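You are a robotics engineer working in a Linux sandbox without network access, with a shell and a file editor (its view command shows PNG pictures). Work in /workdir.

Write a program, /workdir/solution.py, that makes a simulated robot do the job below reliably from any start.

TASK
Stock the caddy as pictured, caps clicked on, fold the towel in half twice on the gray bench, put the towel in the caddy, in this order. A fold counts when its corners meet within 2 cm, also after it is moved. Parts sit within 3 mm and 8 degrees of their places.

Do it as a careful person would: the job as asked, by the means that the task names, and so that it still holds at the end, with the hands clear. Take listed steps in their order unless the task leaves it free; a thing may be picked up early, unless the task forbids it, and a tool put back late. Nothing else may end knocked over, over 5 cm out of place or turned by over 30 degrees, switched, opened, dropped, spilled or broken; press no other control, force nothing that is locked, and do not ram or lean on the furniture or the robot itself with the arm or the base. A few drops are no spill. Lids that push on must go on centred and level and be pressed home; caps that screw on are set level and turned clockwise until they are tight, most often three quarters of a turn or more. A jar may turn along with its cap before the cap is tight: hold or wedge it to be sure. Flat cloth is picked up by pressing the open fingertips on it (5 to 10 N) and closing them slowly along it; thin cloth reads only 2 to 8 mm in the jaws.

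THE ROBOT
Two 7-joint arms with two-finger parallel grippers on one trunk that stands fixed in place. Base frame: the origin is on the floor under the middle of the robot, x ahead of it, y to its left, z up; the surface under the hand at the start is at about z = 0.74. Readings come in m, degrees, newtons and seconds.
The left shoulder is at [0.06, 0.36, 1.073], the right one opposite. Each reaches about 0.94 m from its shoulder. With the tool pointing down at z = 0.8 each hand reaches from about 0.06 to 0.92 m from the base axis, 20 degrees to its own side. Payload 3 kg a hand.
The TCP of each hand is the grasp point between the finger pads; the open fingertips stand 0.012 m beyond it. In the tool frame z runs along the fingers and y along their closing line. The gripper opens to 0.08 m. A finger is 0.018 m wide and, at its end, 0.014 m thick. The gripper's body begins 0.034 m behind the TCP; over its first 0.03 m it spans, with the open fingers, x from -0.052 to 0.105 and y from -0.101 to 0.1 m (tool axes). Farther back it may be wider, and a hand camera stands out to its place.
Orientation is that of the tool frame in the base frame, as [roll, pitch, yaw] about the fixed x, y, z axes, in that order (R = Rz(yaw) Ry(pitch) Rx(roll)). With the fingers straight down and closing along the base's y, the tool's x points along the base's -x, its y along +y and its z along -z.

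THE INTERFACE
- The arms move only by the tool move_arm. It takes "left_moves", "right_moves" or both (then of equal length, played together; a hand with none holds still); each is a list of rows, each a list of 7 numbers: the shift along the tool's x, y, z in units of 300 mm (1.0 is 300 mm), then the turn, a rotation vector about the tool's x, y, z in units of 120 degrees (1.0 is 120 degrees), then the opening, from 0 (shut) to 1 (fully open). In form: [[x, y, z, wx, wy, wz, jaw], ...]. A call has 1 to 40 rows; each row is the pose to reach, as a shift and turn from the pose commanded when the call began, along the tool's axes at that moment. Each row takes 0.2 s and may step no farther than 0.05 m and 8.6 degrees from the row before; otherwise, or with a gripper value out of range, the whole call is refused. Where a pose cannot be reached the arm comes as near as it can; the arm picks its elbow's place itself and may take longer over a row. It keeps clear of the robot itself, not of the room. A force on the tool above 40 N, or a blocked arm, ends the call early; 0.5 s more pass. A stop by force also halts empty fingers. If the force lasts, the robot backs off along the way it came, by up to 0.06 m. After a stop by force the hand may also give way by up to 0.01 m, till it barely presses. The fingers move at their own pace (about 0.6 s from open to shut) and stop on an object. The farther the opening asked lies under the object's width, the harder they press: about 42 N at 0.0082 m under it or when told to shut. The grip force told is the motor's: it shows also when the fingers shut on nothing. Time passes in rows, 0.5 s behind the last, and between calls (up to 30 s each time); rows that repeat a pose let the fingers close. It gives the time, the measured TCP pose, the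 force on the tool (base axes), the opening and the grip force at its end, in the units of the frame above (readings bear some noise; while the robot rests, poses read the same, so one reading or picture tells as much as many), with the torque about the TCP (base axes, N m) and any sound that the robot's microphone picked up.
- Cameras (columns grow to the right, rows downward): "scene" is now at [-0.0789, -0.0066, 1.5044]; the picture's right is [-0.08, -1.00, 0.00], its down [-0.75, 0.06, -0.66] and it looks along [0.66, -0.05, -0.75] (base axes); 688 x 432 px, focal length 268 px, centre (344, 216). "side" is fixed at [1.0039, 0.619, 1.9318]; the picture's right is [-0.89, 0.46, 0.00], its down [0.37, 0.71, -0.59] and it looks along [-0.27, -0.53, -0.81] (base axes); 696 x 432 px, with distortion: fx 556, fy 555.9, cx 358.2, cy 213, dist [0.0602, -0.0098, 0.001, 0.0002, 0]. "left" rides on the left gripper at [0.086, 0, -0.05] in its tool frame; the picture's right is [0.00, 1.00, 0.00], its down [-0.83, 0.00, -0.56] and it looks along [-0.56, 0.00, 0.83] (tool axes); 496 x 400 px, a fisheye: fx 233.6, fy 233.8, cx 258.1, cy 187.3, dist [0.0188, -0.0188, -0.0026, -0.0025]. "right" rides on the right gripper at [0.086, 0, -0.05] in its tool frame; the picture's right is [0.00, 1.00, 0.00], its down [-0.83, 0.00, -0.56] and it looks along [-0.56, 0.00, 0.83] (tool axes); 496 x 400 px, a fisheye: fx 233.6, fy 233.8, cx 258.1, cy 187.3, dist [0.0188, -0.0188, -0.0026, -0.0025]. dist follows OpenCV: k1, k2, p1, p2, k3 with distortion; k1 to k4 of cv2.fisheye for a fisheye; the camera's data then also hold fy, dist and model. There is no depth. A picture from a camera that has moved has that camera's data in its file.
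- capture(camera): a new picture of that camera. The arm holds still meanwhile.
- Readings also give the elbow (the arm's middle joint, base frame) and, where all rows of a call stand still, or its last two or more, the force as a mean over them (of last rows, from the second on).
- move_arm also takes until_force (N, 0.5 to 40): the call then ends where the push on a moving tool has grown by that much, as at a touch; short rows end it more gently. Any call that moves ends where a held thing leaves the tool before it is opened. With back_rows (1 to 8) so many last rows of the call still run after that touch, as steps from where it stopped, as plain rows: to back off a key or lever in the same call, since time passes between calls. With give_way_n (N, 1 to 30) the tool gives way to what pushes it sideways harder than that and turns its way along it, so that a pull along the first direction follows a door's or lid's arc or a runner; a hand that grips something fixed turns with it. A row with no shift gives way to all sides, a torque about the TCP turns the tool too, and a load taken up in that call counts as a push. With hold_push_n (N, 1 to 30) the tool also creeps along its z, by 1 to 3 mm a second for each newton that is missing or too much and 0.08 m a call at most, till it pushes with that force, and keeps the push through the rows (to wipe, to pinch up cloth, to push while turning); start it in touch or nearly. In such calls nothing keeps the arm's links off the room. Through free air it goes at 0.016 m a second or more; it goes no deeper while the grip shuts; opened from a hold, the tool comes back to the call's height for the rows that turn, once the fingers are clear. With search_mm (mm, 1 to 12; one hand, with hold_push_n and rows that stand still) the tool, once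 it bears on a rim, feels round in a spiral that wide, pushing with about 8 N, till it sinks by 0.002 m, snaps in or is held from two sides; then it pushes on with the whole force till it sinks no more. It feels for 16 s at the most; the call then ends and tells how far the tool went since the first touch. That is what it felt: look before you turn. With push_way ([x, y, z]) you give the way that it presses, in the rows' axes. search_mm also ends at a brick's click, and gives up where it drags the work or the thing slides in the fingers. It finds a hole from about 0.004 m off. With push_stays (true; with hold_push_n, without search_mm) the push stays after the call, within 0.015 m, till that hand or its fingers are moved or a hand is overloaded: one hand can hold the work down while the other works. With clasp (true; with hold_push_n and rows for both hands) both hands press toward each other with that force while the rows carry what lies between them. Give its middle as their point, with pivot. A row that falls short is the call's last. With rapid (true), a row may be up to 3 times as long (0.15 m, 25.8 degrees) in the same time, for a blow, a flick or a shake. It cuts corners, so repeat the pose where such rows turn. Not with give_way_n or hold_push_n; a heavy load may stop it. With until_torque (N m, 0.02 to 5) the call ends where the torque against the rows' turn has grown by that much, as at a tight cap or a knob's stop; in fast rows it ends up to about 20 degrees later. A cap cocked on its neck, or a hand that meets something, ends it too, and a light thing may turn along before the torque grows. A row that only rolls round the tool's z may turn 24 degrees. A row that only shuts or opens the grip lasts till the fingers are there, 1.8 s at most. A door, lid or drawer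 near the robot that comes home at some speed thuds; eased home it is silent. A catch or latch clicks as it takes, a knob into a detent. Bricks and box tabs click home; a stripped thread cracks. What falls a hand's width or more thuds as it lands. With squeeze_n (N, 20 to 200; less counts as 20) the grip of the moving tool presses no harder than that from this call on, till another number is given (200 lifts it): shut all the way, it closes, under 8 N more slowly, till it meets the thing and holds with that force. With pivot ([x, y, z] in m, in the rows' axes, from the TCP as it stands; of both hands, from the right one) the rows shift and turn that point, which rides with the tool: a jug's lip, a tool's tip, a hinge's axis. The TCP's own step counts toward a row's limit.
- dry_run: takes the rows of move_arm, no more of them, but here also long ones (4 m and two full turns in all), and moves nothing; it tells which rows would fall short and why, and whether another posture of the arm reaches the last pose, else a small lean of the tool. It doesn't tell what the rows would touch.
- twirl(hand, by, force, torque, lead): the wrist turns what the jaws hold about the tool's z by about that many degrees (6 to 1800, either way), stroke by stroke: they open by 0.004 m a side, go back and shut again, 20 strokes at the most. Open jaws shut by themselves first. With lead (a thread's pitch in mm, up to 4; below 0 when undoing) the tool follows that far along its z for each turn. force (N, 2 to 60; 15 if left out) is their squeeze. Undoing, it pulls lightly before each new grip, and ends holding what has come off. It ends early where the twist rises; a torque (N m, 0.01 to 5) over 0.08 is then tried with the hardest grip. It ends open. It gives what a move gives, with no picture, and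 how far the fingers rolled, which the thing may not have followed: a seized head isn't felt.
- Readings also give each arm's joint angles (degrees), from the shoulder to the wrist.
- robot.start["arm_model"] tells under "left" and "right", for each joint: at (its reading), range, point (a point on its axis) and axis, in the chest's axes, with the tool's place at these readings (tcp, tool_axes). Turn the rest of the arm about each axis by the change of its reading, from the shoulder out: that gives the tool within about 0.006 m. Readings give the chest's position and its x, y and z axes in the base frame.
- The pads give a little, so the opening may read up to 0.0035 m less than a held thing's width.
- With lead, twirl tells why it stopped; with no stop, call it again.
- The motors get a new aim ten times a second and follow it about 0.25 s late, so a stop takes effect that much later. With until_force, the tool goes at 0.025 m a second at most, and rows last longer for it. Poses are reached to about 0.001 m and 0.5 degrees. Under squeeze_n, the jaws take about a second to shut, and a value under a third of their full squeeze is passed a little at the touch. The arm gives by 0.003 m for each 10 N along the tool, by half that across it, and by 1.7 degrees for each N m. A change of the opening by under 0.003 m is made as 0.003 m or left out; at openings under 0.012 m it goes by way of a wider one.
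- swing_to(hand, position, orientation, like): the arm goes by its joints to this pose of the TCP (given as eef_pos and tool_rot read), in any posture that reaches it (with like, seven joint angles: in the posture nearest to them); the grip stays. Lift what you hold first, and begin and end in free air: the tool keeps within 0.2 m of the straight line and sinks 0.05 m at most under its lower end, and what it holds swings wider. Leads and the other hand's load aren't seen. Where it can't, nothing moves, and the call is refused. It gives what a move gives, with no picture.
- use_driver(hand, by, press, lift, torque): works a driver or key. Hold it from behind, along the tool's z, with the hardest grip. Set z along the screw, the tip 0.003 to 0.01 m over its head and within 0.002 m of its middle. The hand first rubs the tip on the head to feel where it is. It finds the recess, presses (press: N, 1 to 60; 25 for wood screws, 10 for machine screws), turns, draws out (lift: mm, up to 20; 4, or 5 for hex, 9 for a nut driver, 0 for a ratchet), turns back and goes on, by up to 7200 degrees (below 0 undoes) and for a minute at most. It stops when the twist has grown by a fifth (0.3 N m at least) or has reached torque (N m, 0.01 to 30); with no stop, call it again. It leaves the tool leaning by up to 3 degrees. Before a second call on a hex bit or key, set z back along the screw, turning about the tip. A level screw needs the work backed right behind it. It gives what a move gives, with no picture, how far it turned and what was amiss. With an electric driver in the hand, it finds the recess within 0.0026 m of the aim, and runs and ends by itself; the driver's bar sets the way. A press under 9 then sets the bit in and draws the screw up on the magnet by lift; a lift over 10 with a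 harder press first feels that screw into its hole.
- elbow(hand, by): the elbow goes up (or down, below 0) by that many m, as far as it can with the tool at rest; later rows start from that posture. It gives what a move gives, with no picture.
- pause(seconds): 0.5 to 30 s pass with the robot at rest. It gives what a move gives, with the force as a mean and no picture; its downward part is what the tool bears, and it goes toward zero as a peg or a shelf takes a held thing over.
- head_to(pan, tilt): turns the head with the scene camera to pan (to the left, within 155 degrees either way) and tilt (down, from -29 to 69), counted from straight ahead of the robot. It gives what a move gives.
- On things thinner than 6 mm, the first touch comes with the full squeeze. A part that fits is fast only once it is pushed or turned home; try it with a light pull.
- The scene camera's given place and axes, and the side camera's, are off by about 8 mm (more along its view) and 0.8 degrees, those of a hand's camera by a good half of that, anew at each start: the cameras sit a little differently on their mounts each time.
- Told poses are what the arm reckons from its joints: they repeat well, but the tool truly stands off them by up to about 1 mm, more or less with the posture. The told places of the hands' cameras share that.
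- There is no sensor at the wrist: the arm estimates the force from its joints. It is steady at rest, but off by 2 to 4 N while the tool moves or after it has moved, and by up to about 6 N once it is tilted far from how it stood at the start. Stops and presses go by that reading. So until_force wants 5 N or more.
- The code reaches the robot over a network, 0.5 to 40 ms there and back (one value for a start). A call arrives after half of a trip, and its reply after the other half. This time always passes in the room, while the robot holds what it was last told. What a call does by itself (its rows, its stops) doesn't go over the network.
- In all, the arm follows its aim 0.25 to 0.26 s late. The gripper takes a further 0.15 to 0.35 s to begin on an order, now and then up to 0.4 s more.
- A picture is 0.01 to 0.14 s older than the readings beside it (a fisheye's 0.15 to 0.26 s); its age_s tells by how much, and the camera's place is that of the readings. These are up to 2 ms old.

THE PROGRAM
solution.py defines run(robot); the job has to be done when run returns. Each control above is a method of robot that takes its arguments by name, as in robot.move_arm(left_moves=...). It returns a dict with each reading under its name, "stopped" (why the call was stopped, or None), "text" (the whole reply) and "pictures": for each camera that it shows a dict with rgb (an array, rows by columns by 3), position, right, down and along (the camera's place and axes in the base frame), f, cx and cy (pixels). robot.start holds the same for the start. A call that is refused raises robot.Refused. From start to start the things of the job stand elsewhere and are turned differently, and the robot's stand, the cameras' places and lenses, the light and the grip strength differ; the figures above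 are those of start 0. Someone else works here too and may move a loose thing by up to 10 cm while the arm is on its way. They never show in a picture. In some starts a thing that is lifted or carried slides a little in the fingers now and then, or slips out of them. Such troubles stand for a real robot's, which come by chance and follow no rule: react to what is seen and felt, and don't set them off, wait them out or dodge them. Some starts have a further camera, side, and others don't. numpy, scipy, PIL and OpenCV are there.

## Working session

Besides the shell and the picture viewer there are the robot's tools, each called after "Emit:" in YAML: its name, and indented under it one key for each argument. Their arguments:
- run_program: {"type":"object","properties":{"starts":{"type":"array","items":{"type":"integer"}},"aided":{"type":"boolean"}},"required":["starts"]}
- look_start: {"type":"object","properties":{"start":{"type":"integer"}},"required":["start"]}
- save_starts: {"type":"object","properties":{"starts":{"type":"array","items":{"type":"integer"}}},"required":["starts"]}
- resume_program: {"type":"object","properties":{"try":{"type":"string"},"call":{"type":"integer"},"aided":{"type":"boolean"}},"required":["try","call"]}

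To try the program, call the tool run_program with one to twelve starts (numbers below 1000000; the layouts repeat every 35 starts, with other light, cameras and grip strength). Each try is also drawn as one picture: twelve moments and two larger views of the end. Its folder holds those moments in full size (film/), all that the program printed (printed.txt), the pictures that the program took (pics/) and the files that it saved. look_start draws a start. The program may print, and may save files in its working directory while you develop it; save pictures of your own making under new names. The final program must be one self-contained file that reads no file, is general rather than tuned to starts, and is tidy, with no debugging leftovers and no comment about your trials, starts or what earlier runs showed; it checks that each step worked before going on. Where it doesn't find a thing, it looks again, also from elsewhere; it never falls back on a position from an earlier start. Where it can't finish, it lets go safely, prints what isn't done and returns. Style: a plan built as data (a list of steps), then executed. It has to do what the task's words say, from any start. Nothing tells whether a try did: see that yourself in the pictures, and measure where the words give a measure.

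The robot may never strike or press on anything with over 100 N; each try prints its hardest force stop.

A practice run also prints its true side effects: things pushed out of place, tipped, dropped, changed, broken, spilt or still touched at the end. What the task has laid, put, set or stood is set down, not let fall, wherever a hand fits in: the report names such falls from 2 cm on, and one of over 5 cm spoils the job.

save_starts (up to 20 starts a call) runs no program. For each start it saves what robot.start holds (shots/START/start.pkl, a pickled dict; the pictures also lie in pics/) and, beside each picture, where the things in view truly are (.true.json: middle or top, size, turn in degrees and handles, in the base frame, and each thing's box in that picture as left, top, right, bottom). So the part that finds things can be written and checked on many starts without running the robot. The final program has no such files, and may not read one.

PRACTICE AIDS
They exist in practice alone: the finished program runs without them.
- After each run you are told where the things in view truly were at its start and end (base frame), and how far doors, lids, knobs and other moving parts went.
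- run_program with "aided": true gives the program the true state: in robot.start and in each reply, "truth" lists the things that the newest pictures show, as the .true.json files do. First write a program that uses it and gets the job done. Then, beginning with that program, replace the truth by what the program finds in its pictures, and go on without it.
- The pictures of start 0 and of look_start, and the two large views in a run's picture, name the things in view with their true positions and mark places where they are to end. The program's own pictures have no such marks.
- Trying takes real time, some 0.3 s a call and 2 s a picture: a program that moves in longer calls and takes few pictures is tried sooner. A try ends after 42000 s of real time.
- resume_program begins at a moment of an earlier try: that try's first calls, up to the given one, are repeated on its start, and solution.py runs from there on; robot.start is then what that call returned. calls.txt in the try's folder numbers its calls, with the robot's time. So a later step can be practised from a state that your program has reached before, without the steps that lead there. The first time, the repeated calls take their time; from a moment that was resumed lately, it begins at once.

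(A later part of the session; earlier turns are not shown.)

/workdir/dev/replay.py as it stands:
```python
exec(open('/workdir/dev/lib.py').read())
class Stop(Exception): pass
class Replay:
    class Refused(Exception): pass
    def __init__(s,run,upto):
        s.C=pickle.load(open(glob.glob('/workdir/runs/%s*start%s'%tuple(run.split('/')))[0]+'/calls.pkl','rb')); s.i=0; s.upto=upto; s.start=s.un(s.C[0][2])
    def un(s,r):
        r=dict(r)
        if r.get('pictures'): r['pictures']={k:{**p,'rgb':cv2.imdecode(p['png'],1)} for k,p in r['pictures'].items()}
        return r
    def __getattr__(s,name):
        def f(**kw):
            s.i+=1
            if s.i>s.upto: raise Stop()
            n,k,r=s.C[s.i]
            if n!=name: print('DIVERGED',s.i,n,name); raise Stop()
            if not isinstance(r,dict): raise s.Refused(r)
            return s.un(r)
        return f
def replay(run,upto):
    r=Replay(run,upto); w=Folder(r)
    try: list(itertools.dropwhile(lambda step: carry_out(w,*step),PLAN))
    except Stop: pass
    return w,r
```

```bash
cd /workdir && cat src/f_stock.py
```

```text
# ---------------------------------------------------------------- looking around

# Where each hand looks, from the towel's middle: (ahead, to the left), yaw, tilt, distance.
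GOODS_TOUR = [((-0.04, 0.31), 0, 10, 0.29), ((-0.04, 0.31), -90, 10, 0.29), ((-0.04, 0.29), -175, 15, 0.29),
              ((-0.06, 0.12), -170, 0, 0.23), ((0.0, 0.1), -85, 20, 0.24), ((-0.08, 0.14), 0, 0, 0.23)]
CADDY_TOUR = [((-0.04, -0.03), 0, 10, 0.29), ((-0.02, -0.03), 90, 10, 0.29), ((0.0, -0.05), 175, 15, 0.29),
              ((-0.08, -0.25), 170, 0, 0.23), ((0.0, -0.25), 85, 20, 0.24), ((-0.08, -0.25), 0, 0, 0.23)]
FLAT = (0.006, 0.006, 0.0002, 0.2, 0.2, 6)
SLID = (0.006, 0.006, 0.0002, 0.2, 0.2, 0.01)
SURE = 5


class Lookout:
    """Finds things with the cameras and takes the hands about above them."""

    def __init__(self, robot):
        self.body = Body(robot)
        self.scene = Scene(self.body.arms)
        self.held = None

    def go(self, goals, jaw=None):
        paths = [[self.body.tcp(hand), *self.body.route(hand, goal, 0)] for hand, goal in goals.items()]
        self.body.travel(goals, max(self.scene.headroom(path, self.held) for path in paths), jaw)

    def parking(self, hand):
        return pose((0.38, 0.5 * SIDE[hand], 1.05), down(-60 * SIDE[hand]))

    def park(self, hand):
        """Takes the empty hand aside, and its arm into a plain posture."""
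        if not self.body.is_at(hand, self.parking(hand)):
            self.go({hand: self.parking(hand)}, OPEN)
        if self.body.twist(hand) > 15:
            self.body.unwind(hand, self.parking(hand))

    def make_way(self, hand):
        """Parks the other hand, and this one, too, if it is empty and its arm has wound itself up."""
        self.park(OTHER[hand])
        if not self.held and self.body.twist(hand) > 90:
            self.park(hand)

    def tour(self, tours):
        """The hands' views from each of their stations."""
        views = {hand: [] for hand in tours}
        for stations in zip(*tours.values()):
            self.go({hand: self.scene.viewpoint(hand, self.scene.middle + (*offset, 0), *how)
                     for hand, (offset, *how) in zip(tours, stations)}, OPEN)
            for hand in tours:
                views[hand].append(self.body.look(hand))
        return views

    def look_at(self, hand, target, yaw, tilt=0, distance=0.2):
        self.make_way(hand)
        self.go({hand: self.scene.viewpoint(hand, target, yaw, tilt, distance)}, None if self.held else OPEN)
        return self.body.look(hand)

    def find_towel(self):
        """Finds the towel, about which the work lies, with the head's camera."""
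        robot = self.body.robot
        for pan, tilt in (None, None), (0, 45), (-25, 45), (25, 45), (0, 60):
            if pan is not None:
                self.body.travel({hand: self.parking(hand) for hand in HANDS}, 1.0)
                robot.head_to(pan=pan, tilt=tilt)
            view = View(robot.capture(camera="scene")["pictures"]["scene"])
            grid = np.mgrid[0.1:1.1:0.01, -0.8:0.8:0.01, BENCH:1].transpose(1, 2, 3, 0)[:, :, 0]
            orange = view.sample("orange", grid)
            votes = 2 * ndimage.uniform_filter(orange, 32) - ndimage.uniform_filter(orange, 42)
            if votes.max() > 0.9:
                self.scene.middle = grid.reshape(-1, 3)[votes.argmax()]
                self.scene.towel.place = pose(self.scene.middle + 0.001 * Z, UPRIGHT)
                return
        raise Trouble("the towel is not in sight")

    def survey(self):
        """Sights the hand cameras in and finds everything."""
        for hand in HANDS:
            if self.body.twist(hand) > 45:
                self.park(hand)
        views = self.tour({"left": GOODS_TOUR, "right": CADDY_TOUR})
        for hand in HANDS:
            if not self.body.mount[hand].any():
                self.body.mount[hand] = calibrate(views[hand])
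                views[hand] = [view.corrected(self.body.mount[hand]) for view in views[hand]]
        scene, inner = self.scene, views["left"][3:] + views["right"][:3]
        if self.find_flat(scene.towel, inner, scene.middle, 0.12) and scene.caddy.place is None:
            scene.middle = at_height(scene.towel.place[:3, 3], BENCH)
        self.find_leaflet(inner)
        self.find_flat(scene.board, views["left"][:3], scene.middle + 0.32 * Y, 0.14)
        self.find_flat(scene.tub, views["left"][:3], scene.middle + (0.15, 0.48, 0), 0.18)
        outer = [self.unhidden(view) for view in views["right"][3:]]
        if not self.find_flat(scene.caddy, outer, scene.middle - 0.33 * Y, 0.12):
            self.find_caddy()
        scene.move_caddy(scene.caddy.place)
        loose = [thing for thing in scene.goods if thing.seat is None]
        for thing in loose:
            thing.place = None
        self.find_loose(loose, views["left"], (-0.23, 0.0), (0.27, 0.62))
        self.find_loose([thing for thing in loose if thing.place is None], views["right"], (-0.23, -0.55), (0.27, 0.1))
        for thing in loose:
            if thing.place is not None and (thing.kind is CAP or (thing.kind is BOTTLE and tilt_of(thing.place) < 5)):
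                thing.doubt = 180

    def find_flat(self, thing, views, near, span, strictness=1.0):
        fits = [hunt(thing.kind, thing.colour, views, near, span)]
        if thing.place is not None:
            fits.append(refine(thing.kind.shape, thing.colour, views, thing.place, FLAT, reaches=(9, 5, 3, 2)))
        place, share = max(fits, key=lambda fit: fit[1])
        found = share > strictness * thing.kind.sure
        if found:
            thing.place = place
        return found

    def find_leaflet(self, views):
        """Finds the line of the leaflet's foot, then its ends."""
        place = hunt(LEAFLET, "white", views, self.scene.middle + 0.305 * X, 0.065)[0]
        shifts = np.outer(np.arange(-0.15, 0.15, 0.004), place[:3, 1])
        place = shifted(place, shifts[contrast(LEAFLET.shape, "white", views, place, shifts, 0.005).argmax()])
        place, share = refine(LEAFLET.shape, "white", views, place, FLAT)
        if share > LEAFLET.sure:
            self.scene.leaflet.place = place

    def find_caddy(self):
        """Finds the caddy from two sides; where glare hides much of its rim, a fainter fit from three will do."""
        near = self.scene.middle - 0.33 * Y if self.scene.caddy.place is None else self.scene.caddy.place[:3, 3]
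        views = []
        for yaw, distance, strictness in (90, 0.28, None), (0, 0.28, 1.0), (160, 0.2, 0.6):
            views.append(self.unhidden(self.look_at("right", near - 0.05 * X, yaw, 10, distance)))
            if strictness and self.find_flat(self.scene.caddy, views, near, 0.14, strictness):
                return self.scene.move_caddy(self.scene.caddy.place)
        raise Trouble("the caddy is not in sight")

    def follow_caddy(self, view):
        """Takes down a small shift of the caddy; tells whether the view shows it about where it was."""
        place, share = refine(CADDY.shape, "white", [self.unhidden(view)], self.scene.caddy.place, FLAT,
                              reaches=(8, 5, 3, 2))
        if share > CADDY.sure:
            self.scene.move_caddy(place)
        return share > CADDY.sure

    def unhidden(self, view, but=None):
        """The view without what is held and what stands in the caddy."""
        if self.held:
            view = view.without(apply(view.tool @ inverse(self.held.grasp), self.held.thing.kind.shape.cloud))
        for thing in self.scene.goods:
            if thing.seat is not None and thing is not but:
                view = view.without(thing.cloud())
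        return view

    def find_loose(self, things, views, low, high):
        """Looks for the things between two corners, counted from the towel's middle."""
        scene, fits = self.scene, {}
        for thing in things:
            kind, colour = thing.kind, thing.colour
            if colour not in fits:
                size = 0.03 if kind is CAP else 0.05
                spots = blobs(colour, views, scene.middle[:2] + low, scene.middle[:2] + high, size)
                fits[colour] = [hunt(kind, colour, views, spot, 0.032 if kind is BOTTLE else 0.016,
                                     (0.001, max(scene.ground(spot), BOARD_TOP) - BENCH)) for spot in spots]
            taken = [t.place[:3, 3] for t in scene.goods if t.place is not None and t is not thing]
            free = [(place, share) for place, share in fits[colour]
                    if share > kind.sure and all(norm((place[:3, 3] - p)[:2]) > 0.015 for p in taken)
                    and any(view.sample(colour, apply(place, 0.6 * kind.shape.cloud)).mean() > 0.1 for view in views)]
            if free:
                self.note(thing, max(free, key=lambda fit: fit[1])[0], views)

    def note(self, thing, place, views):
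        """Takes down a loose thing's place, with the way that a cap opens or a label faces."""
        place = self.scene.settled(thing.kind, place)
        place = refine(thing.kind.shape, thing.colour, views, place, FLAT, reaches=(3, 2))[0]
        thing.place, thing.doubt = self.scene.settled(thing.kind, place), 0
        if thing.kind is CAP:
            place, evidence = hollow_end_down(thing.place, views)
            thing.place, thing.doubt = self.scene.settled(CAP, place), 180 * (evidence < 0.6)
        if thing.kind is BOTTLE and tilt_of(thing.place) < 5:
            thing.place, thing.doubt = label_forward(thing.place, thing.colour, views)

    def look_around(self, thing, hand):
        """Finds a thing anew near where it was, from two sides, or three while its label or hollow is unseen."""
        near, views = thing.place[:3, 3], []
        corner = (near - self.scene.middle)[:2]
        facing = bearing(-self.body.tcp(hand)[:3, 0])
        yaws = bearing(near - self.body.arms[hand].base) + np.array([-55, 55, -150 * SIDE[hand]])
        for yaw in sorted(yaws[:2], key=lambda yaw: abs(wrap(yaw - facing))) + [yaws[2]]:
            views.append(self.unhidden(self.look_at(hand, near, yaw, -15 if thing.kind is BOTTLE else -5, 0.2)))
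            if len(views) > 1:
                thing.place = None
                self.find_loose([thing], views, corner - 0.13, corner + 0.13)
                if thing.place is not None and thing.doubt <= SURE:
                    return
        if thing.place is None:
            raise Trouble(f"the {thing.name} is not where it was")
        thing.doubt *= thing.doubt > 2 * SURE


# ---------------------------------------------------------------- stocking the caddy

CAP_ON_NECK = 0.0405
SQUEEZE = {BOTTLE: 30, BLOCK: 30, CAP: 200}
PLAY = {BOTTLE: 0.0024, BLOCK: 0.0014, CAP: 0.002}
PROBES = [(0, 0), (1, 0), (-1, 0), (0, 1), (0, -1), (1.5, 1), (-1.5, -1), (1.5, -1), (-1.5, 1)]
MEETING = np.array([0.45, 0.0, 1.0])
STILL = (0.001, 0.001, 0.0002, 0.2, 0.2, 0.5)


class Stocker(Lookout):
    """Brings the goods to their seats, by way of a free spot where one grip will not do."""

    def seat_of(self, thing, bottle):
        """Where the thing belongs, in the base frame."""
        if bottle:
            return pose(bottle.place[:3, 3] + CAP_ON_NECK * Z, UPRIGHT)
        spot = (*POCKETS[thing.colour], BAY[2] + thing.kind.lift(UPRIGHT))
        return self.scene.caddy.place @ pose(spot, turn(Z, 180 if thing.kind is BOTTLE else 90))

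    def stock(self, name, on=None):
        thing, bottle = self.scene.named(name), on and self.scene.named(on)
        for moves in range(8):
            if thing.place is None:
                raise Trouble(f"the {name} is not in sight")
            if thing.seat is not None and (self.press_cap(thing) if bottle else self.check_seat(thing)):
                return
            if thing.doubt > SURE:
                self.look_around(thing, self.scene.nearer_hand(thing.place[:3, 3]))
            carry, finish = self.next_carry(thing, bottle, bold=moves > 0)
            if carry is None:
                self.draw_clear(thing)
            elif self.pick(carry):
                finish(carry)
        raise Trouble(f"the {name} cannot be brought to its seat")

    def next_carry(self, thing, bottle, bold):
        """The next move toward the seat and its second half; if bold, an awkward grip comes before a change of spot."""
        scene, seat = self.scene, self.seat_of(thing, bottle)
        turns = {BOTTLE: [0], BLOCK: [0, 180], CAP: ROUND}[thing.kind]
        if thing.doubt <= SURE:
            carry = scene.plan(thing, ["right"],
                               lambda spin: [seat @ spun(Z, a - spin * (thing.kind is CAP)) for a in turns], 15)
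            if carry:
                return carry, lambda carry: self.insert(carry, bottle)
        if thing.kind is CAP and tilt_of(thing.place) > 125:
            for awkward, hand in itertools.product((False, True), HANDS):
                carry = scene.plan(thing, [hand], lambda spin: [thing.place], awkward=awkward)
                if carry:
                    return carry, self.turn_over
        others = [t for t in scene.goods if t is not thing and t.seat is None and t.place is not None]
        others = [t for t in others if norm(t.place[:3, 3] - thing.place[:3, 3]) < 0.13]
        others.sort(key=lambda t: norm(t.place[:3, 3] - thing.place[:3, 3]))
        ways = [(thing, 0, False)] + [(thing, 0, True)] * bold
        ways += [(thing, 90, False), (thing, 0, True), (thing, 90, True)]
        ways += [(t, lean, awkward) for awkward in (False, True) for t in others for lean in (0, 90, 180)]
        for mover, lean, awkward in ways:
            offs = (0, -7, 7, -14, 14) if mover.kind is CAP else (0,)
            leans = [side + off for side in {lean, wrap(-lean)} for off in offs]
            for spots in filter(len, scene.free_spots(mover, ready=mover is thing and lean == 0)):
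                carry = scene.plan(mover, HANDS, scene.stage(mover, spots, leans), awkward=awkward)
                if carry:
                    return carry, self.set_down
        return None, None

    def draw_clear(self, thing):
        """Draws a low thing that no grip can get at toward more room, under the fingertips."""
        body, (hand, tool), way = self.body, self.scene.press_on(thing), self.scene.way_out(thing)
        if tool is None or way is None:
            raise Trouble(f"no grip is free on the {thing.name}")
        self.make_way(hand)
        self.go({hand: shifted(tool, 0.02 * Z)}, STRADDLE)
        body.shift([hand], -0.026 * Z, step=0.002, until_force=5)
        push = {"hold_push_n": 6, "push_way": (-body.tcp(hand)[2, :3]).tolist()}
        body.move({hand: body.tcp(hand)}, rows=5, **push)
        body.shift([hand], way, step=0.004, **push)
        body.shift([hand], 0.07 * Z, step=0.01)
        thing.place = shifted(thing.place, way)
        self.look_around(thing, hand)

    def pick(self, carry):
        """Takes the thing, unless a last look shows it elsewhere than planned."""
        body, thing, hand = self.body, carry.thing, carry.hand
        self.make_way(hand)
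        self.scene.shunned[hand].append(thing.place @ carry.reach)
        self.go({hand: backed(thing.place @ carry.reach, 0.1)}, carry.opening)
        self.scene.shunned[hand].pop()
        slack = SLID if thing.kind is BOTTLE and tilt_of(thing.place) < 5 else FLAT
        place, share = refine(thing.kind.shape, thing.colour, [body.look(hand)], thing.place, slack)
        if share < 0.7 * thing.kind.sure or norm(place[:3, 3] - thing.place[:3, 3]) > 0.005:
            self.look_around(thing, hand)
            return False
        tool = place @ carry.reach
        body.move({hand: backed(tool, 0.065)})
        if body.move({hand: tool}, until_force=9) or norm(body.tcp(hand)[:3, 3] - tool[:3, 3]) > 0.003:
            body.move({hand: backed(tool, 0.1)})
            self.scene.shunned[hand].append(tool)
            raise Trouble(f"something is in the way to the {thing.name}")
        body.move({hand: tool}, jaw=0, rows=3, squeeze_n=SQUEEZE[thing.kind])
        self.held = carry
        thing.taken_from.append(place[:3, 3])
        self.check_grip()
        body.shift([hand], 0.02 * Z, step=0.01)
        self.check_grip()
        return True

    def check_grip(self):
        if abs(self.body.width(self.held.hand) + 0.001 - self.held.width) > 0.004:
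            raise Trouble(f"the {self.held.thing.name} is not in the grip")

    def bring(self, aim):
        """Carries the held thing to the pose that aim() gives for its grip; returns the view from there."""
        for _ in range(4):
            try:
                self.go({self.held.hand: aim()})
                return self.look_at_grip()
            except Trouble as trouble:
                self.look_at_grip()
                if "blocked" in str(trouble):
                    break
        raise Trouble(f"the {self.held.thing.name} cannot be carried there")

    def look_at_grip(self):
        """A view that tells whether the held thing has slid in the fingers."""
        carry, thing = self.held, self.held.thing
        view = self.body.look(carry.hand)
        self.check_grip()
        guess = view.tool @ inverse(carry.grasp)
        place, gain = in_fingers(thing.kind.shape, view, guess)
        slid = (place[:3, 3] - guess[:3, 3]) @ view.tool[:3, :3]
        if gain > (0.15 if thing.kind is BOTTLE else 0.05):
            askew = abs(slid[0]) > 0.004 or angle_between(place, guess) > 6
            guess = place if askew else shifted(guess, slid[2] * view.tool[:3, 2])
        if thing.kind is BOTTLE and tilt_of(guess) < 20:
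            guess = guess @ spun(Z, label_turn(guess, view) or 0)
        carry.grasp = inverse(guess) @ view.tool
        return view

    def let_go(self):
        carry, hand = self.held, self.held.hand
        carry.thing.place = self.body.tcp(hand) @ inverse(carry.grasp)
        self.body.move({hand: self.body.tcp(hand)}, jaw=carry.width + 0.01)
        self.held = None
        self.body.shift([hand], 0.07 * Z, step=0.015)

    def set_down(self, carry):
        """Sets the held thing down at the carry's goal without pressing it, and finds it there."""
        body, hand, thing = self.body, carry.hand, carry.thing
        planned = carry.goal @ carry.grasp

        def aim(above):
            tool = planned
            if thing.kind is not CAP and tilt_of(carry.goal) < 10:
                lean = np.cross((tool @ inverse(carry.grasp))[:3, 2], Z) @ tool[:3, 1]
                tool = tool @ spun(Y, np.degrees(lean))
            lowest = min(apply(tool @ inverse(carry.grasp), thing.kind.shape.cloud)[:, 2].min(),
                         corners_of(hand_parts(0, carry.opening), tool)[:, 2].min())
            return shifted(tool, (self.scene.ground(carry.goal[:3, 3]) + above - lowest) * Z)

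        self.bring(lambda: aim(0.03))
        body.move({hand: aim(0.01)}, step=0.01)
        body.move({hand: aim(0.002)}, step=0.002, until_force=5)
        self.let_go()
        self.look_around(thing, hand)

    def turn_over(self, carry):
        """Passes the held cap to the other hand, which takes it crosswise from its closed end and sets it down."""
        body, scene, cap, giver = self.body, self.scene, carry.thing, carry.hand
        taker = OTHER[giver]
        giving, taking = (turn(Y, roll) @ down(90 * SIDE[hand], 90) for hand, roll in ((giver, -45), (taker, -135)))

        def offer():
            return pose(MEETING, giving @ turn(Y, -np.degrees(np.arctan2(carry.grasp[2, 0], carry.grasp[2, 2]))))

        def take(short):
            return backed(pose((body.tcp(giver) @ inverse(carry.grasp))[:3, 3], taking), short)

        self.bring(offer)
        self.go({giver: offer()})
        self.go({taker: take(0.1)}, carry.width + 0.022)
        self.look_at_grip()
        body.move({taker: take(0.04)})
        if body.move({taker: take(0.007)}, until_force=9):
            body.move({taker: take(0.1)})
            raise Trouble(f"the {cap.name} cannot be passed on")
        body.move({taker: body.tcp(taker)}, jaw=0, rows=3, squeeze_n=SQUEEZE[CAP])
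        if abs(body.width(taker) + 0.001 - carry.width) > 0.004:
            body.move({taker: body.tcp(taker)}, jaw=carry.width + 0.022)
            body.move({taker: take(0.1)})
            raise Trouble(f"the {cap.name} cannot be passed on")
        body.move({giver: body.tcp(giver)}, jaw=carry.width + 0.02)
        body.move({giver: backed(body.tcp(giver), 0.1)}, step=0.02)
        grasp = pose(0.007 * Z, down())
        self.held = carry = Carry(cap, taker, grasp, grasp, carry.width, carry.width + 0.01, None)
        self.make_way(taker)
        for spots in filter(len, scene.free_spots(cap, ready=True)):
            goals = np.array(scene.stage(cap, spots, [0])(0))
            cost = scene.cost_of(taker, goals @ grasp, carry.width, [cap])[0]
            if np.isfinite(cost.min()):
                carry.goal = goals[cost.argmin()]
                return self.set_down(carry)
        raise Trouble(f"no spot is free for the {cap.name}")

    def aside(self):
        """A free spot for the held thing, in reach of the hand that holds it."""
        hard, soft = self.scene.free_spots(self.held.thing, ready=self.held.hand == "right")
        return next((spot for spot in hard if norm((spot - self.body.arms[self.held.hand].base)[:2]) < 0.76), soft[0])

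    def insert(self, carry, bottle):
        """Sets the held thing into its pocket or onto its bottle."""
        body, scene, thing, hand = self.body, self.scene, carry.thing, carry.hand
        depth = 0.012 if bottle else POCKET_DEPTH
        turn_in_seat = inverse(self.seat_of(thing, bottle)) @ carry.goal

        def aim(above):
            return shifted(self.seat_of(thing, bottle) @ turn_in_seat @ carry.grasp, above * Z)

        def over_caddy():
            return aim(0.04) if bottle else shifted(aim(0.1), 0.04 * scene.caddy.place[:3, 0])

        if not self.follow_caddy(self.bring(over_caddy)):
            self.find_caddy()
            self.bring(over_caddy)
        for _ in range(2):
            if not np.isfinite(scene.cost_of(hand, aim(0)[None], carry.width, [thing, bottle])[0][0]):
                break
            body.move({hand: [aim(body.tcp(hand)[2, 3] - aim(0)[2, 3]), aim(depth + 0.015)]})
            view = self.unhidden(self.look_at_grip(), bottle)
            if bottle:
                bottle.place = refine(BOTTLE.shape, bottle.colour, [view], bottle.place, STILL)[0]
            else:
                scene.move_caddy(refine(CADDY.shape, "white", [view], scene.caddy.place, STILL)[0])
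            body.clicked = False
            if self.feel_in(aim(0), depth):
                if bottle and not body.clicked:
                    tool = body.tcp(hand)
                    body.move({hand: tool}, rows=8, hold_push_n=28, push_way=(-tool[2, :3]).tolist())
                self.let_go()
                thing.seat = inverse(scene.caddy.place) @ self.seat_of(thing, bottle)
                return scene.move_caddy(scene.caddy.place)
        raise Trouble(f"the {thing.name} does not go in")

    def feel_in(self, home, depth):
        """Lowers the held thing gently toward home, and round about where it meets the rim; tells whether it sank."""
        body, hand = self.body, self.held.hand
        ahead = level(home[:3, 0]) * PLAY[self.held.thing.kind]
        clear = []
        for x, y in PROBES:
            tool = shifted(home, x * ahead + y * np.cross(Z, ahead))
            if body.move({hand: clear + [shifted(tool, (depth + 0.003) * Z)]}, step=0.01, until_force=15):
                break
            body.move({hand: shifted(tool, -0.003 * Z)}, step=0.002, until_force=6)
            if 0.004 < body.tcp(hand)[2, 3] - home[2, 3] < depth - 0.005:
                body.move({hand: body.tcp(hand)}, rows=8, hold_push_n=12, push_way=(-tool[2, :3]).tolist())
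            self.check_grip()
            if body.tcp(hand)[2, 3] - home[2, 3] < depth - 0.008:
                return True
            clear = [shifted(tool, (depth + 0.002) * Z)]
        body.shift([hand], 0.015 * Z, step=0.005)
        return False

    def check_seat(self, thing):
        """Looks from the side whether the thing stands in its pocket; a bottle whose label faces off is loose again."""
        scene, side = self.scene, -np.sign(POCKETS[thing.colour][1] - 0.06)
        for yaw, tilt in (80 * side, -10), (0, 0), (130 * side, -10):
            view = self.look_at("right", thing.place[:3, 3], yaw, tilt, 0.2)
            self.follow_caddy(view)
            view = self.unhidden(view, thing)
            place, share = refine(thing.kind.shape, thing.colour, [view], thing.place, SLID)
            if share > 0.7 * thing.kind.sure and norm(place[:3, 3] - thing.place[:3, 3]) < 0.004:
                off = (thing.kind is BOTTLE and label_turn(place, view)) or 0
                if abs(off) > 5.5:
                    thing.place, thing.seat = scene.caddy.place @ thing.seat @ spun(Z, off), None
                return abs(off) <= 5.5
        thing.seat = None
        raise Trouble(f"the {thing.name} is not in its seat")

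    def press_cap(self, cap):
        """Presses the cap with both fingertips unless it has been heard to click."""
        body = self.body
        top = pose(cap.place[:3, 3] + 0.02 * Z, body.tcp("right")[:3, :3])
        for _ in range(2):
            if body.clicked:
                break
            self.go({"right": shifted(top, 0.015 * Z)}, 0.013)
            body.move({"right": shifted(top, -0.004 * Z)}, until_force=6)
            body.move({"right": body.tcp("right")}, rows=10, hold_push_n=30)
            body.shift(["right"], 0.04 * Z, step=0.01)
        if not body.clicked:
            cap.seat = None
            raise Trouble(f"the {cap.name} does not click")
        return True

    def free_hands(self):
        """Lets go of what is held at a free spot, and raises the hands."""
        body = self.body
        if self.held and body.width(self.held.hand) > 0.008:
            hand = self.held.hand
            body.shift([hand], 0.03 * Z, step=0.01)
            above = pose(self.aside() + 0.13 * Z, body.tcp(hand)[:3, :3])
            body.move({hand: body.route(hand, above, 0.96)})
            body.shift([hand], -0.115 * Z, until_force=5)
            self.let_go()
        self.held = None
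        for hand in HANDS:
            body.rise(hand, 0.93)

    def look_again(self):
        if self.scene.middle is not None:
            self.survey()
```

```bash
cd /workdir && sed -n 420,500p runs/078_start1202/calls.txt | cut -c1-170; cat runs/078_start1202/printed.txt | head -20; cat dev/tr.py dev/jt.py; cat dev/spy.py; cat dev/lit.py; ls runs | tail -30
```

```text
420 704.1 s pause
421 704.1 s capture
422 708.1 s move_arm
423 709.1 s pause
424 709.1 s capture
425 713.0 s move_arm
426 714.0 s pause
427 714.0 s capture
428 717.3 s move_arm
429 722.5 s dry_run
430 722.6 s dry_run
431 722.6 s dry_run
432 722.6 s dry_run
433 722.6 s dry_run
434 722.7 s dry_run
435 722.7 s dry_run
436 722.7 s dry_run
437 722.7 s dry_run
438 722.7 s dry_run
439 722.8 s dry_run
440 722.8 s dry_run
441 722.8 s dry_run
442 722.8 s dry_run
443 722.9 s dry_run
444 722.9 s dry_run
445 722.9 s dry_run
446 722.9 s dry_run
447 723.0 s dry_run
448 723.0 s dry_run
449 723.0 s dry_run
450 723.0 s dry_run
451 723.0 s dry_run
452 723.1 s dry_run
453 728.4 s move_arm
454 729.4 s pause
455 729.4 s capture
456 730.8 s move_arm
457 732.7 s move_arm
458 734.5 s move_arm
459 742.2 s move_arm
460 744.7 s move_arm
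461 748.4 s move_arm
462 751.3 s move_arm
463 753.0 s move_arm
464 755.9 s move_arm
465 760.6 s move_arm
466 763.5 s move_arm
467 765.8 s swing_to
468 766.5 s move_arm
469 769.3 s move_arm
470 770.3 s pause
471 770.3 s capture
472 773.9 s move_arm
473 774.9 s pause
474 774.9 s capture
475 778.3 s move_arm
476 783.2 s move_arm
477 784.3 s pause
478 784.3 s capture
479 788.0 s move_arm
480 790.3 s move_arm
481 793.1 s move_arm
482 796.8 s move_arm
483 797.9 s move_arm
484 798.6 s move_arm
485 799.3 s move_arm
486 800.2 s move_arm
487 801.1 s move_arm
488 802.7 s move_arm
489 804.4 s move_arm
490 807.8 s move_arm
491 809.1 s move_arm
492 809.8 s move_arm
493 810.5 s move_arm
494 812.4 s move_arm
495 817.5 s move_arm
496 821.3 s move_arm
497 822.3 s pause
498 822.3 s capture
499 826.1 s move_arm
500 827.1 s pause
cap the cleaner bottle: the second cap is not in the grip
stock the red block: the red block is not in the grip
stock the red block: the red block is not in the grip
fold it in half again: the hands fall short
fold it in half again: the towel does not lie folded in half
fold it in half again: the towel does not lie folded in half
fold it in half again: the towel does not lie folded in half
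Not done: fold it in half again, find the caddy again, slide the towel next to the caddy, stroke it flat, line it up with the caddy, draw it into the caddy, lay it flat in the bay
import sys,pickle,numpy as np,glob
np.set_printoptions(precision=4,suppress=True,linewidth=220)
run=glob.glob('/workdir/runs/%s*start%s'%tuple(sys.argv[1].split('/')))[0]
C=pickle.load(open(run+'/calls.pkl','rb')); a,b=map(int,sys.argv[2:4]); name=sys.argv[4] if len(sys.argv)>4 else None
for i,(n,kw,r) in enumerate(C):
    if not a<=i<=b: continue
    if not isinstance(r,dict): print(i,n,r); continue
    hs=[h for h in('left','right') if h+'_moves' in kw]
    o={k:v for k,v in kw.items() if not k.endswith('moves')}
    s=''
    for h in hs: s+=' %s n%d %s %s F%s w%.4f g%.0f'%(h[0],len(kw[h+'_moves']),r[h+'_eef_pos'],r[h+'_tool_rot'],r[h+'_force'],r[h+'_gripper_width'],r[h+'_gripper_force'])
    if n=='capture' and name: s+=' '.join(str((t['centre'],t['yaw'],t['tilt'])) for t in r.get('truth') or [] if name in t['name'] and 'centre' in t and 'yaw' in t)
    print(i,'t%.1f'%r.get('time',0),n if n!='move_arm' else '',o or '',s.replace(', ',','),(r.get('stopped') or '')[:70])
exec(open('/workdir/dev/replay.py').read())
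import glob,sys
np.set_printoptions(precision=3,suppress=True,linewidth=220)
run=glob.glob('/workdir/runs/%s*start%s'%tuple(sys.argv[1].split('/')))[0]
C=pickle.load(open(run+'/calls.pkl','rb')); arms={h:Arm(C[0][2],h) for h in HANDS}
for i in range(int(sys.argv[2]),int(sys.argv[3])+1):
    n,kw,r=C[i]
    if not isinstance(r,dict) or 'left_elbow' not in r or n in('capture','pause'): continue
    s='%d %s n%d'%(i,n[:5],len(kw.get('left_moves',kw.get('right_moves',[]))))
    for h in HANDS:
        q=np.radians(r[h+'_joint angles']); P=arms[h].forward(q[None])[3][0]
        s+=' |%s tcp%s q%s el%s wr%s'%(h[0],np.array(r[h+'_eef_pos']),np.round(r[h+'_joint angles']).astype(int),np.array(r[h+'_elbow']).round(2),P[4].round(2))
    print(s.replace('  ',' '),(r.get('stopped') or '')[:50], 'OOR' if 'out of reach' in r['text'] else '')


# ---- dev harness
import pickle, time, traceback, os, builtins, sys
np.set_printoptions(precision=4,suppress=True,linewidth=200)
_f=open('log.txt','w')
def log(*a):
    _f.write(' '.join(map(str,a))+'\n'); _f.flush()
def mm(v): return np.round(np.array(v)*1000,1).tolist()
def start_no():
    try: return int(os.getcwd().split('start')[-1].split('_')[0])
    except Exception: return -1
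def _strip(r):
    r=dict(r)
    if r.get('pictures'): r['pictures']={k:{**{a:b for a,b in p.items() if a!='rgb'},'png':cv2.imencode('.png',np.asarray(p['rgb']))[1]} for k,p in r['pictures'].items()}
    return r
class Spy:
    def __init__(s,robot):
        s.r=robot; s.start=robot.start; s.Refused=robot.Refused; s.calls=[('start',{},_strip(robot.start))]; s.truth=robot.start.get('truth')
    def __getattr__(s,name):
        def f(**kw):
            try: r=getattr(s.r,name)(**kw)
            except s.Refused as e:
                s.calls.append((name,kw,str(e))); log('  #%d REFUSED'%(len(s.calls)-1),name,str(e)[:200]); raise
            s.calls.append((name,kw,_strip(r)))
            if r.get('truth'): s.truth=r['truth']
            ex=[l for l in r['text'].split('\n') if l and not l.startswith(('time','left_','right_','chest','head','truth')) and 'joints allow' not in l and not l.startswith('stops so far')] if name not in('capture','dry_run') else []
            if ex: log('  #%d t%.0f'%(len(s.calls)-1,r.get('time',0)),name,' | '.join(ex).replace('the commanded pose now lies on the row\'s line, as far along as the tool got','').replace('the force on the tool changed by as much as was asked','TOUCH').replace('; the commanded pose is now the measured one','')[:260])
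            return r
        return f
    def save(s): pickle.dump(s.calls,open('calls.pkl','wb'))
TRUE={'polish bottle':'polish bottle','cleaner bottle':'cleaner bottle','red block':'red buffing block','blue block':'blue buffing block','first cap':'black bottle cap','second cap':'black bottle cap','caddy':'caddy','board':'care goods board','tub':'towel tub','towel':'towel'}
SPY=[]
def truth_of(name,p):
    T=[t for t in (SPY[0].truth or []) if t['name']==TRUE[name] and 'centre' in t]
    return min(T,key=lambda t:norm(np.array(t['centre'])-p)) if T else None
def err(name,P):
    if P is None: return name+' None'
    t=truth_of(name,P[:3,3])
    if t is None: return name+' (no truth)'
    return '%s e%s t%.0f/%s'%(name,str(mm(P[:3,3]-t['centre'])).replace(' ',''),tilt_of(P),t.get('tilt'))+(' y%.0f'%wrap(bearing(P[:3,0])-t['yaw']+90) if 'bottle' in name and tilt_of(P)<20 else '')
_refine=refine; LAST=[]
def refine(shape,colour,views,guess,slack,*a,**k):
    P,q=_refine(shape,colour,views,guess,slack,*a,**k); LAST[:]=[P,q,guess]
    caller=sys._getframe(1).f_code.co_name
    if caller in('pick','insert','check_seat','press_cap','follow_caddy'):
        name={'yellow':'polish bottle','green':'cleaner bottle','red':'red block','blue':'blue block','black':'first cap','white':'caddy'}[colour]
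        log('    #%d'%(len(SPY[0].calls)-1),caller,'q%.2f'%q,'d'+str(mm(P[:3,3]-guess[:3,3])).replace(' ',''),'%.1f°'%angle_between(P,guess),err(name,P))
    return P,q
def after(cls,name,fn):
    f=getattr(cls,name)
    def g(self,*a,**k):
        r=f(self,*a,**k); fn(self,r,*a,**k); return r
    g.real=name; setattr(cls,name,g)
def now(j): return '#%d t%.0f'%(len(SPY[0].calls)-1,j.body.reply['time'])
after(Lookout,'survey',lambda j,r:log(now(j),'SURVEY',' | '.join(err(t.name,t.place)+('±%d'%t.doubt if t.kind is BOTTLE else '') for t in j.scene.goods+[j.scene.caddy,j.scene.tub])))
after(Lookout,'look_around',lambda j,r,t,h:log(now(j),'  around',err(t.name,t.place),'±%d'%t.doubt))
after(Stocker,'next_carry',lambda j,r,t,s,bold:log(now(j),'PLAN none') if r[0] is None else log(now(j),'PLAN',r[0].thing.name,r[0].hand,'LAST' if r[1].__name__=='<lambda>' else r[1].__name__,'lean %.0f>%.0f'%(180-tilt_of(r[0].thing.place@r[0].reach),180-tilt_of(r[0].goal@r[0].grasp)),'goal tilt %.0f'%tilt_of(r[0].goal),'open %.0f'%((r[0].opening-r[0].width)*1000),'at',mm(r[0].grasp[:3,3])))
after(Stocker,'let_go',lambda j,r:log(now(j),'  let go'))
_inf=in_fingers
def in_fingers(shape,view,guess):
    P,q=_inf(shape,view,guess); name=JOB[0].held.thing.name
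    log('    #%d'%(len(SPY[0].calls)-1),'grip g%.2f'%q,'d'+str(mm((P[:3,3]-guess[:3,3])@view.tool[:3,:3])).replace(' ',''),'%.1f°'%angle_between(P,guess),'guess',err(name,guess).split(' ',2)[2],'w',view.opening)
    return P,q
JOB=[]; LIMIT=[800]
_fi=Stocker.feel_in
def feel_in(j,home,depth):
    n=len(SPY[0].calls); r=_fi(j,home,depth); k=sum(c[1].get('until_force')==6 for c in SPY[0].calls[n:]); p=sum('hold_push_n' in c[1] for c in SPY[0].calls[n:])
    if k>1 or p or not r: log(now(j),'PROBES',k,'push',p,r,'high %.1f'%((j.body.tcp('right')[2,3]-home[2,3])*1000))
    return r
Stocker.feel_in=feel_in
_lt=label_turn
def label_turn(P,v):
    r=_lt(P,v)
    if sys._getframe(1).f_code.co_name=='check_seat': log('    LABEL',r if r is None else '%.1f'%r,'true',[t['yaw']+90 for t in SPY[0].truth or [] if 'bottle' in t['name'] and 'cap' not in t['name'] and norm(np.array(t['centre'])-P[:3,3])<.02])
    return r
after(Lookout,'__init__',lambda j,r,rb:JOB.append(j))
_run=run
_print=print
def print(*a): _print(*a); log(now(JOB[0]),'TROUBLE' if a[0]!='Done.' else '',*a)
def _lim(j,r):
    if len(SPY[0].calls)>LIMIT[0]: raise RuntimeError('dev limit')
after(Stocker,'look_again',_lim)
def corners_true():
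    t=[t for t in (SPY[0].r.capture(camera='scene').get('truth') or []) if t['name']=='towel']
    if not t and 'side' in SPY[0].start['pictures']: t=[t for t in (SPY[0].r.capture(camera='side').get('truth') or []) if t['name']=='towel']
    if not t: t=[t for t in (SPY[0].r.capture(camera='right').get('truth') or []) if t['name']=='towel']
    return np.array(t[0]['own_corners']) if t else None
REC=[]
REF=[]
def note_(j,tag):
    if not SPY[0].truth: return
    w=','.join('%.1f'%(j.body.width(h)*1000) for h in HANDS if j.body.width(h)<.02)
    if tag in SKIP: return REC.append(tag+' w'+w)
    C=corners_true()
    if C is None: return REC.append(tag+'?')
    u=j.cloth.along; e=right_of(u); d=lambda i:'%.0f,%.0f'%((C[i]-C[1])@u*1000,(C[i]-C[1])@e*1000)
    if tag[0]=='=': REF[:]=[C[1]]; return
    b='b%.0f,%.0f '%((C[1]-REF[0])@u*1000,(C[1]-REF[0])@e*1000) if tag in('pinch','held','open','swept','mid') else ''
    if tag in('pinch','held','mid'): return REC.append('%s[%sw%s]'%(tag,b,w))
    mx=max(norm(C[i]-C[k]) for i,k in itertools.combinations(range(4),2))
    REC.append('%s[%s%s %s %s z%.0f,%.0f M%.0f]'%(tag,b,d(0),d(3),d(2),*((C[[0,3],2]-C[1,2])*1000),mx*1000))
SKIP={'grip','in'}
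Folder.note_=note_
def saw(j,c,h=0):
    t=[t for t in SPY[0].truth or [] if t['name']=='towel']; s=''
    if t:
        C=np.array(t[0]['own_corners']); s=' '.join('%.0f,%.0f'%tuple((p-C[norm(C-p).argmin()])[:2]*1000) for p in c.corners if norm(C-p).min()<.03)
    log(now(j),'  towel',mm(norm(np.roll(c.corners,-1,0)-c.corners)),'misfit %.0f'%(1000*min(c.misfit(z) for z in(SHEET,STRIP,PACKET))),'dir %.0f'%bearing(c.along),s)
after(Folder,'see_towel',saw)
after(Folder,'strip_place',lambda j,r:REC.append('strip%s@%.0f'%(mm((r[0]-j.scene.middle)[:2]),bearing(r[1]))))
after(Folder,'creep',lambda j,r,*a:REC.append('creep%.0f'%(r*1000)))
def f1(j,r):
    if not SPY[0].truth: return
    C=corners_true(); u=j.cloth.along; e=right_of(u); REC.append('f1[%s]'%' '.join('%.0f,%.0f'%((C[a]-C[b])@u*1000,(C[a]-C[b])@e*1000) for a,b in((3,0),(2,1))))
after(Folder,'fold_once',f1)
PLAN=[(w,getattr(Folder,f.__name__ if f.__name__!='g' else f.real),*a) for w,f,*a in PLAN]
LAY={22:(.47,-.27),32:(.47,-.22),8:(.47,-.17),28:(.47,-.17),13:(.47,-.12),18:(.47,-.12),33:(.47,-.07),12:(.52,-.27),24:(.52,-.27),1:(.52,-.22),6:(.52,-.22),16:(.52,-.22),31:(.52,-.22),17:(.52,-.12),21:(.52,-.07),30:(.52,-.07),23:(.57,-.27),25:(.57,-.27),4:(.57,-.22),19:(.57,-.22),26:(.57,-.22),27:(.57,-.22),2:(.57,-.17),5:(.57,-.17),9:(.57,-.17),10:(.57,-.17),14:(.57,-.17),20:(.57,-.07),7:(.62,-.12),11:(.62,-.12),15:(.62,-.12),3:(.67,-.17),34:(.67,-.17),0:(.67,-.12),29:(.67,-.07)}
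def resumed(r,no,first):
    w=Folder(r); S=w.scene; S.middle=np.array([*LAY[no%35],BENCH]); S.towel.place=pose(S.middle+.001*Z,UPRIGHT)
    S.caddy.place=pose(S.middle+(-.018,-.33,.012),UPRIGHT)
    for t,b in zip(S.goods,(None,None,S.goods[0],S.goods[1],None,None)):
        t.place=w.seat_of(t,b); t.seat=inverse(S.caddy.place)@t.place
    for h in HANDS: w.body.rise(h,.93)
    w.survey(); k=[s[0] for s in PLAN].index(first)
    undone=list(itertools.dropwhile(lambda step:carry_out(w,*step),PLAN[k:])); print('Not done' if undone else 'Done.')
import pickle,sys,numpy as np
d=pickle.load(open('/workdir/dev/scenes.pkl','rb'))[int(sys.argv[1])]
print('STORED=',{'middle':np.round(d['middle'],4).tolist(),'corners':np.round(d['corners'],4).tolist(),'places':{k:None if v is None else np.round(v,5).tolist() for k,v in d['places'].items()}})
print('''def stored(r):
    d=STORED; w=Folder(r); S=w.scene; S.middle=np.array(d['middle'])
    for t in (S.towel,S.caddy,S.board,S.tub,S.leaflet,*S.goods): t.place=None if d['places'][t.name] is None else np.array(d['places'][t.name])
    for t,b in zip(S.goods,(None,None,S.goods[0],S.goods[1],None,None)): t.place=w.seat_of(t,b); t.seat=inverse(S.caddy.place)@t.place
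    c=np.array(d['corners']); w.cloth=Outline(subdivided(np.vstack([c,c[:1]]),.003),X); return w''')
075_start1197
075_start1198
075_start1199
075_start1200
075_start1201
076_start1173
076_start1177
076_start1179
076_start1186
076_start1190
076_start1192
076_start1194
076_start1197
077_start1196
077_start1199
078_start1202
078_start1203
078_start1204
078_start1205
078_start1206
078_start1207
078_start1208
078_start1209
078_start1210
078_start1211
078_start1212
078_start1213
079_start1202
080_start1202
081_start1202
```

```bash
cd /workdir && for r in 079 080 081; do echo == $r; cut -c1-260 runs/${r}_start1202/log.txt | head -40; done; ls runs/078_start1202 runs/078_start1202/film; cat dev/sp2.py; cat dev/sc.py
```

```text
== 079
time: 797.9
left_eef_pos: [0.5642, -0.1566, 0.7887]
left_tool_rot: [178.7, 17.7, 124.3]
left_force: [3.7, -1.7, -1.8]
left_wrist_torque: [-0.4, -0.07, -0.13]
left_gripper_width: 0.0105
left_gripper_force: 28.5
left_joint angles: [31.4, 48.7, 14.2, 97.1, -22.1, 18.8, 3.8]
left_elbow: [0.2971, 0.1911, 1.221]
left hand out of reach, approached as far as the arm can: row 3 (row 3: the arm would meet the other arm; short by 0.013 m and 0.0 degrees)
right_eef_pos: [0.6205, -0.2348, 0.8011]
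right_tool_rot: [-178.4, 0.4, -54.7]
right_force: [-2.7, 4.8, -1.8]
right_wrist_torque: [0.01, 0.09, -0.04]
right_gripper_width: 0.0036
right_gripper_force: 11.8
right_joint angles: [-9.2, 31.8, 20.3, 121.7, -20.2, 28.3, -99.3]
right_elbow: [0.2941, -0.3691, 1.301]
left joints allow a turn about the tool's z of: [230.0, -150.0]
right joints allow a turn about the tool's z of: [10.0, -130.0]
chest position: [-0.0, -0.0, 1.0732]
chest axes: [[1.0, 0.0, -0.0001], [0.0, 1.0, 0.0], [0.0001, 0.0, 1.0]]
head pan, tilt: [-9.9, 52.6]
R 1202
END calls 1 cpu 0
== 080
along 34.6 [ 0.6922 -0.2137  0.7544] [ 0.4074 -0.4101  0.7544] [26.2, 55.3, 18.6, 92.6, -20.2, 17.9, -1.7] [-3.2, 41.1, 16.3, 111.7, -22.6, 32.9, -95.7]
0 0 0.0 left hand would fall short: row 3, 4, 5, 6, 7, 8, 9, 10, 11, 12, 13, 14, 15, 16 (row 3: the arm would meet the other arm; short by 0.011 m and 0.0 degrees; another posture of the arm reaches the last pose)
0 0 0.06 left hand would fall short: row 3, 4, 5, 6, 7, 8, 9, 10, 11, 12, 13, 14, 15, 16 (row 3: the arm would meet the other arm; short by 0.011 m and 0.0 degrees; another posture of the arm reaches the last pose)
3 0 0.0 left hand would fall short: row 4, 5, 6, 7, 8, 9, 10, 11, 12, 13, 14, 15, 16, 17 (row 4: the arm would meet the other arm; short by 0.012 m and 0.0 degrees; another posture of the arm reaches the last pose)
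6 0 0.0 left hand would fall short: row 5, 6, 7, 8, 9, 10, 11, 12, 13, 14, 15, 16, 17 (row 5: the arm would meet the other arm; short by 0.012 m and 0.0 degrees; another posture of the arm reaches the last pose)
10 0 0.0 left hand would fall short: row 7, 8, 9, 10, 11, 12, 13, 14, 15, 16, 17 (row 7: the arm would meet the other arm; short by 0.013 m and 0.0 degrees; another posture of the arm reaches the last pose)
0 4 0.0 left hand would fall short: row 7, 8, 9, 10, 11, 12, 13, 14, 15, 16 (row 7: the arm would meet the other arm; short by 0.018 m and 0.0 degrees; another posture of the arm reaches the last pose)
0 8 0.0 left hand would fall short: row 9, 10, 11, 12, 13, 14, 15, 16 (row 9: the arm would meet the other arm; short by 0.017 m and 0.0 degrees; another posture of the arm reaches the last pose)
5 5 0.0 left hand would fall short: row 8, 9, 10, 11, 12, 13, 14, 15, 16, 17 (row 8: the arm would meet the other arm; short by 0.015 m and 0.0 degrees; another posture of the arm reaches the last pose)
R 1202
END calls 9 cpu 0
== 081
[-22.0, -34.4, -1.5, 154.7, -0.9, 60.1, -82.7] [-8.8, -35.7, -14.2, 154.8, -9.3, 60.5, -76.1] 1.5540768475663354 14.800206401075798
[-40.0, 40.0] 20 c1.5 left  7,8,9,10,11,12,13,14,15,16,17,18,19 (row 7: the arm would meet the other arm; short by 0.011 m and 1.0 degrees)
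[-30.0, 40.0] 20 c1.8 left  7,8,9,10,11,12,13,14,15,16,17,18,19 (row 7: the arm would meet the other arm; short by 0.011 m and 1.0 degrees)
[-50.0, 40.0] 20 c2.0 left  7,8,9,10,11,12,13,14,15,16,17,18,19 (row 7: the arm would meet the other arm; short by 0.011 m and 1.0 degrees)
[-30.0, 40.0] 25 c2.3 left  6 (row 6: the arm would meet the other arm; short by 0.025 m)
[-40.0, 40.0] 25 c2.6 left  6 (row 6: the arm would meet the other arm; short by 0.013 m)
[-20.0, 40.0] 25 c2.8 left  6 (row 6: the arm would meet the other arm; short by 0.025 m)
[-30.0, 60.0] 15 c2.8 left  18,19,20,21,22,23 (row 18: the arm would meet the other arm; short by 0.014 m)
[-20.0, 60.0] 15 c2.8 left  18,19,20,21,22,23 (row 18: the arm would meet the other arm; short by 0.015 m)
[-20.0, 20.0] 35 c2.9 every row is in reach
[-40.0, 60.0] 15 c3.0 left  18,19,20,21,22,23 (row 18: the arm would meet the other arm; short by 0.014 m)
[-50.0, 20.0] 20 c3.1 left  6 (row 6: the arm would meet the other arm; short by 0.013 m)
[-50.0, 40.0] 15 c3.1 left  14,15,16,17,18,19 (row 14: the arm would meet the other arm; short by 0.014 m)
[-60.0, 40.0] 20 c3.1 left  17,18 (row 17: the arm would meet the other arm; short by 0.007 m) | right  23 (row 23: the arm would meet the robot's body; short by 0.01 m and 1.0 degrees)
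[-20.0, 40.0] 20 c3.5 left  7,8,9,10,11,12,13,14,15,16,17,18,19,20,21 (row 7: the arm would meet the other arm; short by 0.011 m and 1.0 degrees)
[-30.0, 80.0] 25 c3.6 left  9,10,11,12,13,14,15,16,17,18,19,20,21 (row 9: the arm would meet the other arm; short by 0.012 m)
[-50.0, 40.0] 25 c3.6 left  6 (row 6: the arm would meet the other arm; short by 0.013 m)
[-10.0, 60.0] 20 c3.6 left  11,12,13,14,15,16,17,18,19,20,21,22 (row 11: the arm would meet the other arm; short by 0.013 m)
[-40.0, 40.0] 15 c3.7 left  14,15,16,17,18,19 (row 14: the arm would meet the other arm; short by 0.015 m)
[-60.0, 20.0] 20 c3.8 right  23 (row 23: the arm would meet the robot's body; short by 0.008 m and 1.0 degrees)
[-40.0, 80.0] 25 c3.8 left  9,10,11,12,13,14,15,16,17,18,19,20,21 (row 9: the arm would meet the other arm; short by 0.011 m)
[-30.0, 100.0] 25 c3.8 left  13,14,15,16,17,18,19,20,21,22 (row 13: the arm would meet the other arm; short by 0.014 m)
[-30.0, 100.0] -5 c3.9 every row is in reach
[-20.0, 80.0] 10 c3.9 every row is in reach
[-10.0, 60.0] 15 c4.1 left  17,18,19,20,21,22,23 (row 17: the arm would meet the other arm; short by 0.013 m)
R 1202 strip[-40.0, 40.0]@20
END calls 25 cpu 7
runs/078_start1202:
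calls.txt
film
film.png
pics
printed.txt
solution.py

runs/078_start1202/film:
00_0s.png
01_32s.png
02_78s.png
03_113s.png
04_145s.png
05_203s.png
06_256s.png
07_369s.png
08_456s.png
09_629s.png
10_742s.png
11_846s.png
exec(open('/workdir/dev/sc.py').read())
from multiprocessing import Pool
def comps(w,x,y,a):
    scene,sheet=w.scene,w.cloth; points=scene.obstacles(); tall=points[:,2]>BOARD_TOP+.002; feet=spatial.cKDTree(points[:,:2])
    middle,along=scene.middle+(x/1000,y/1000,0),heading(a); out=right_of(along)
    pairs=[swinging(sheet, middle, along, share) for share in (0.75, 1)] + [laying(middle, along, 1.15)]+[across_strip(middle + 0.083 * out + ahead * along, z, along, lean) for ahead, z, lean in ((0.157, 0.757, 3), (0.12, 0.758, 0), (-0.12, 0.772, -10), (-0.195, 0.764, 0))]
    swept = middle + 0.02 * out + subdivided(rectangle(0.35, 0.21), 0.01) @ [along, out]
    s='%4d %4d @%3d feet %3.0f over %3.0f %4.0f d%.0f'%(x,y,a,1000*feet.query(swept[:,:2])[0].min(),*(1000*(scene.middle[0]-.218-(middle-.172*along+sd*out)[0]) for sd in(-.083,.083)),1000*norm((pairs[-1]["right"][:3, 3] - scene.arms["right"].base)[:2]))
    for hand,tools in by_hand(pairs).items():
        tools=np.array(tools); r=scene.arms[hand].solve(tools)[1]
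        s+=' | %s j%.0f(%d) L%.0f T%.0f B%.0f'%(hand[0],r.min(),r.argmin(),1000*scene.leaflet_room(tools).min(),1000*gap_to(hand_parts(0,.075),tools,points[tall]).min(),1000*gap_to(hand_parts(0,.075),tools,points[~tall]).min())
    return s
def one(k):
    w=load_scene(k); seen=[]
    def cf(paths):
        f=sys._getframe(1)
        while f.f_code.co_name!='strip_place': f=f.f_back
        seen.append((f.f_locals['options'],f.f_locals['costs'])); return True
    w.body.could_follow=cf; w.strip_place(); O,K=seen[0]
    o=[(*np.round((m-w.scene.middle)[:2]*1000).astype(int),round(bearing(a))) for m,a in O]; order=np.argsort(K)
    return '%2d %s c%s '%(k,np.round(w.scene.middle[:2],2),np.round(K[order[[0,10,49]]],1))+comps(w,*o[order[0]])
with Pool(2) as p:
    for s in p.map(one,sorted([int(a) for a in sys.argv[1:]] or D,key=lambda k:tuple(np.round(D[k]['middle'][:2]/.05-.4)))): print(s)
exec(open('/workdir/dev/replay.py').read())
D=pickle.load(open('/workdir/dev/scenes.pkl','rb'))
class Dummy:
    def __init__(s,start): s.start=start
def load_scene(k,seated=True):
    d=D[k]; w=Folder(Dummy(d['start'])); S=w.scene; S.middle=d['middle']
    for t in (S.towel,S.caddy,S.board,S.tub,S.leaflet,*S.goods): t.place=d['places'][t.name]
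    if seated:
        for t,b in zip(S.goods,(None,None,S.goods[0],S.goods[1],None,None)): t.place=w.seat_of(t,b); t.seat=inverse(S.caddy.place)@t.place
    c=d['corners']; w.cloth=Outline(subdivided(np.vstack([c,c[:1]]),.003),X); return w
```

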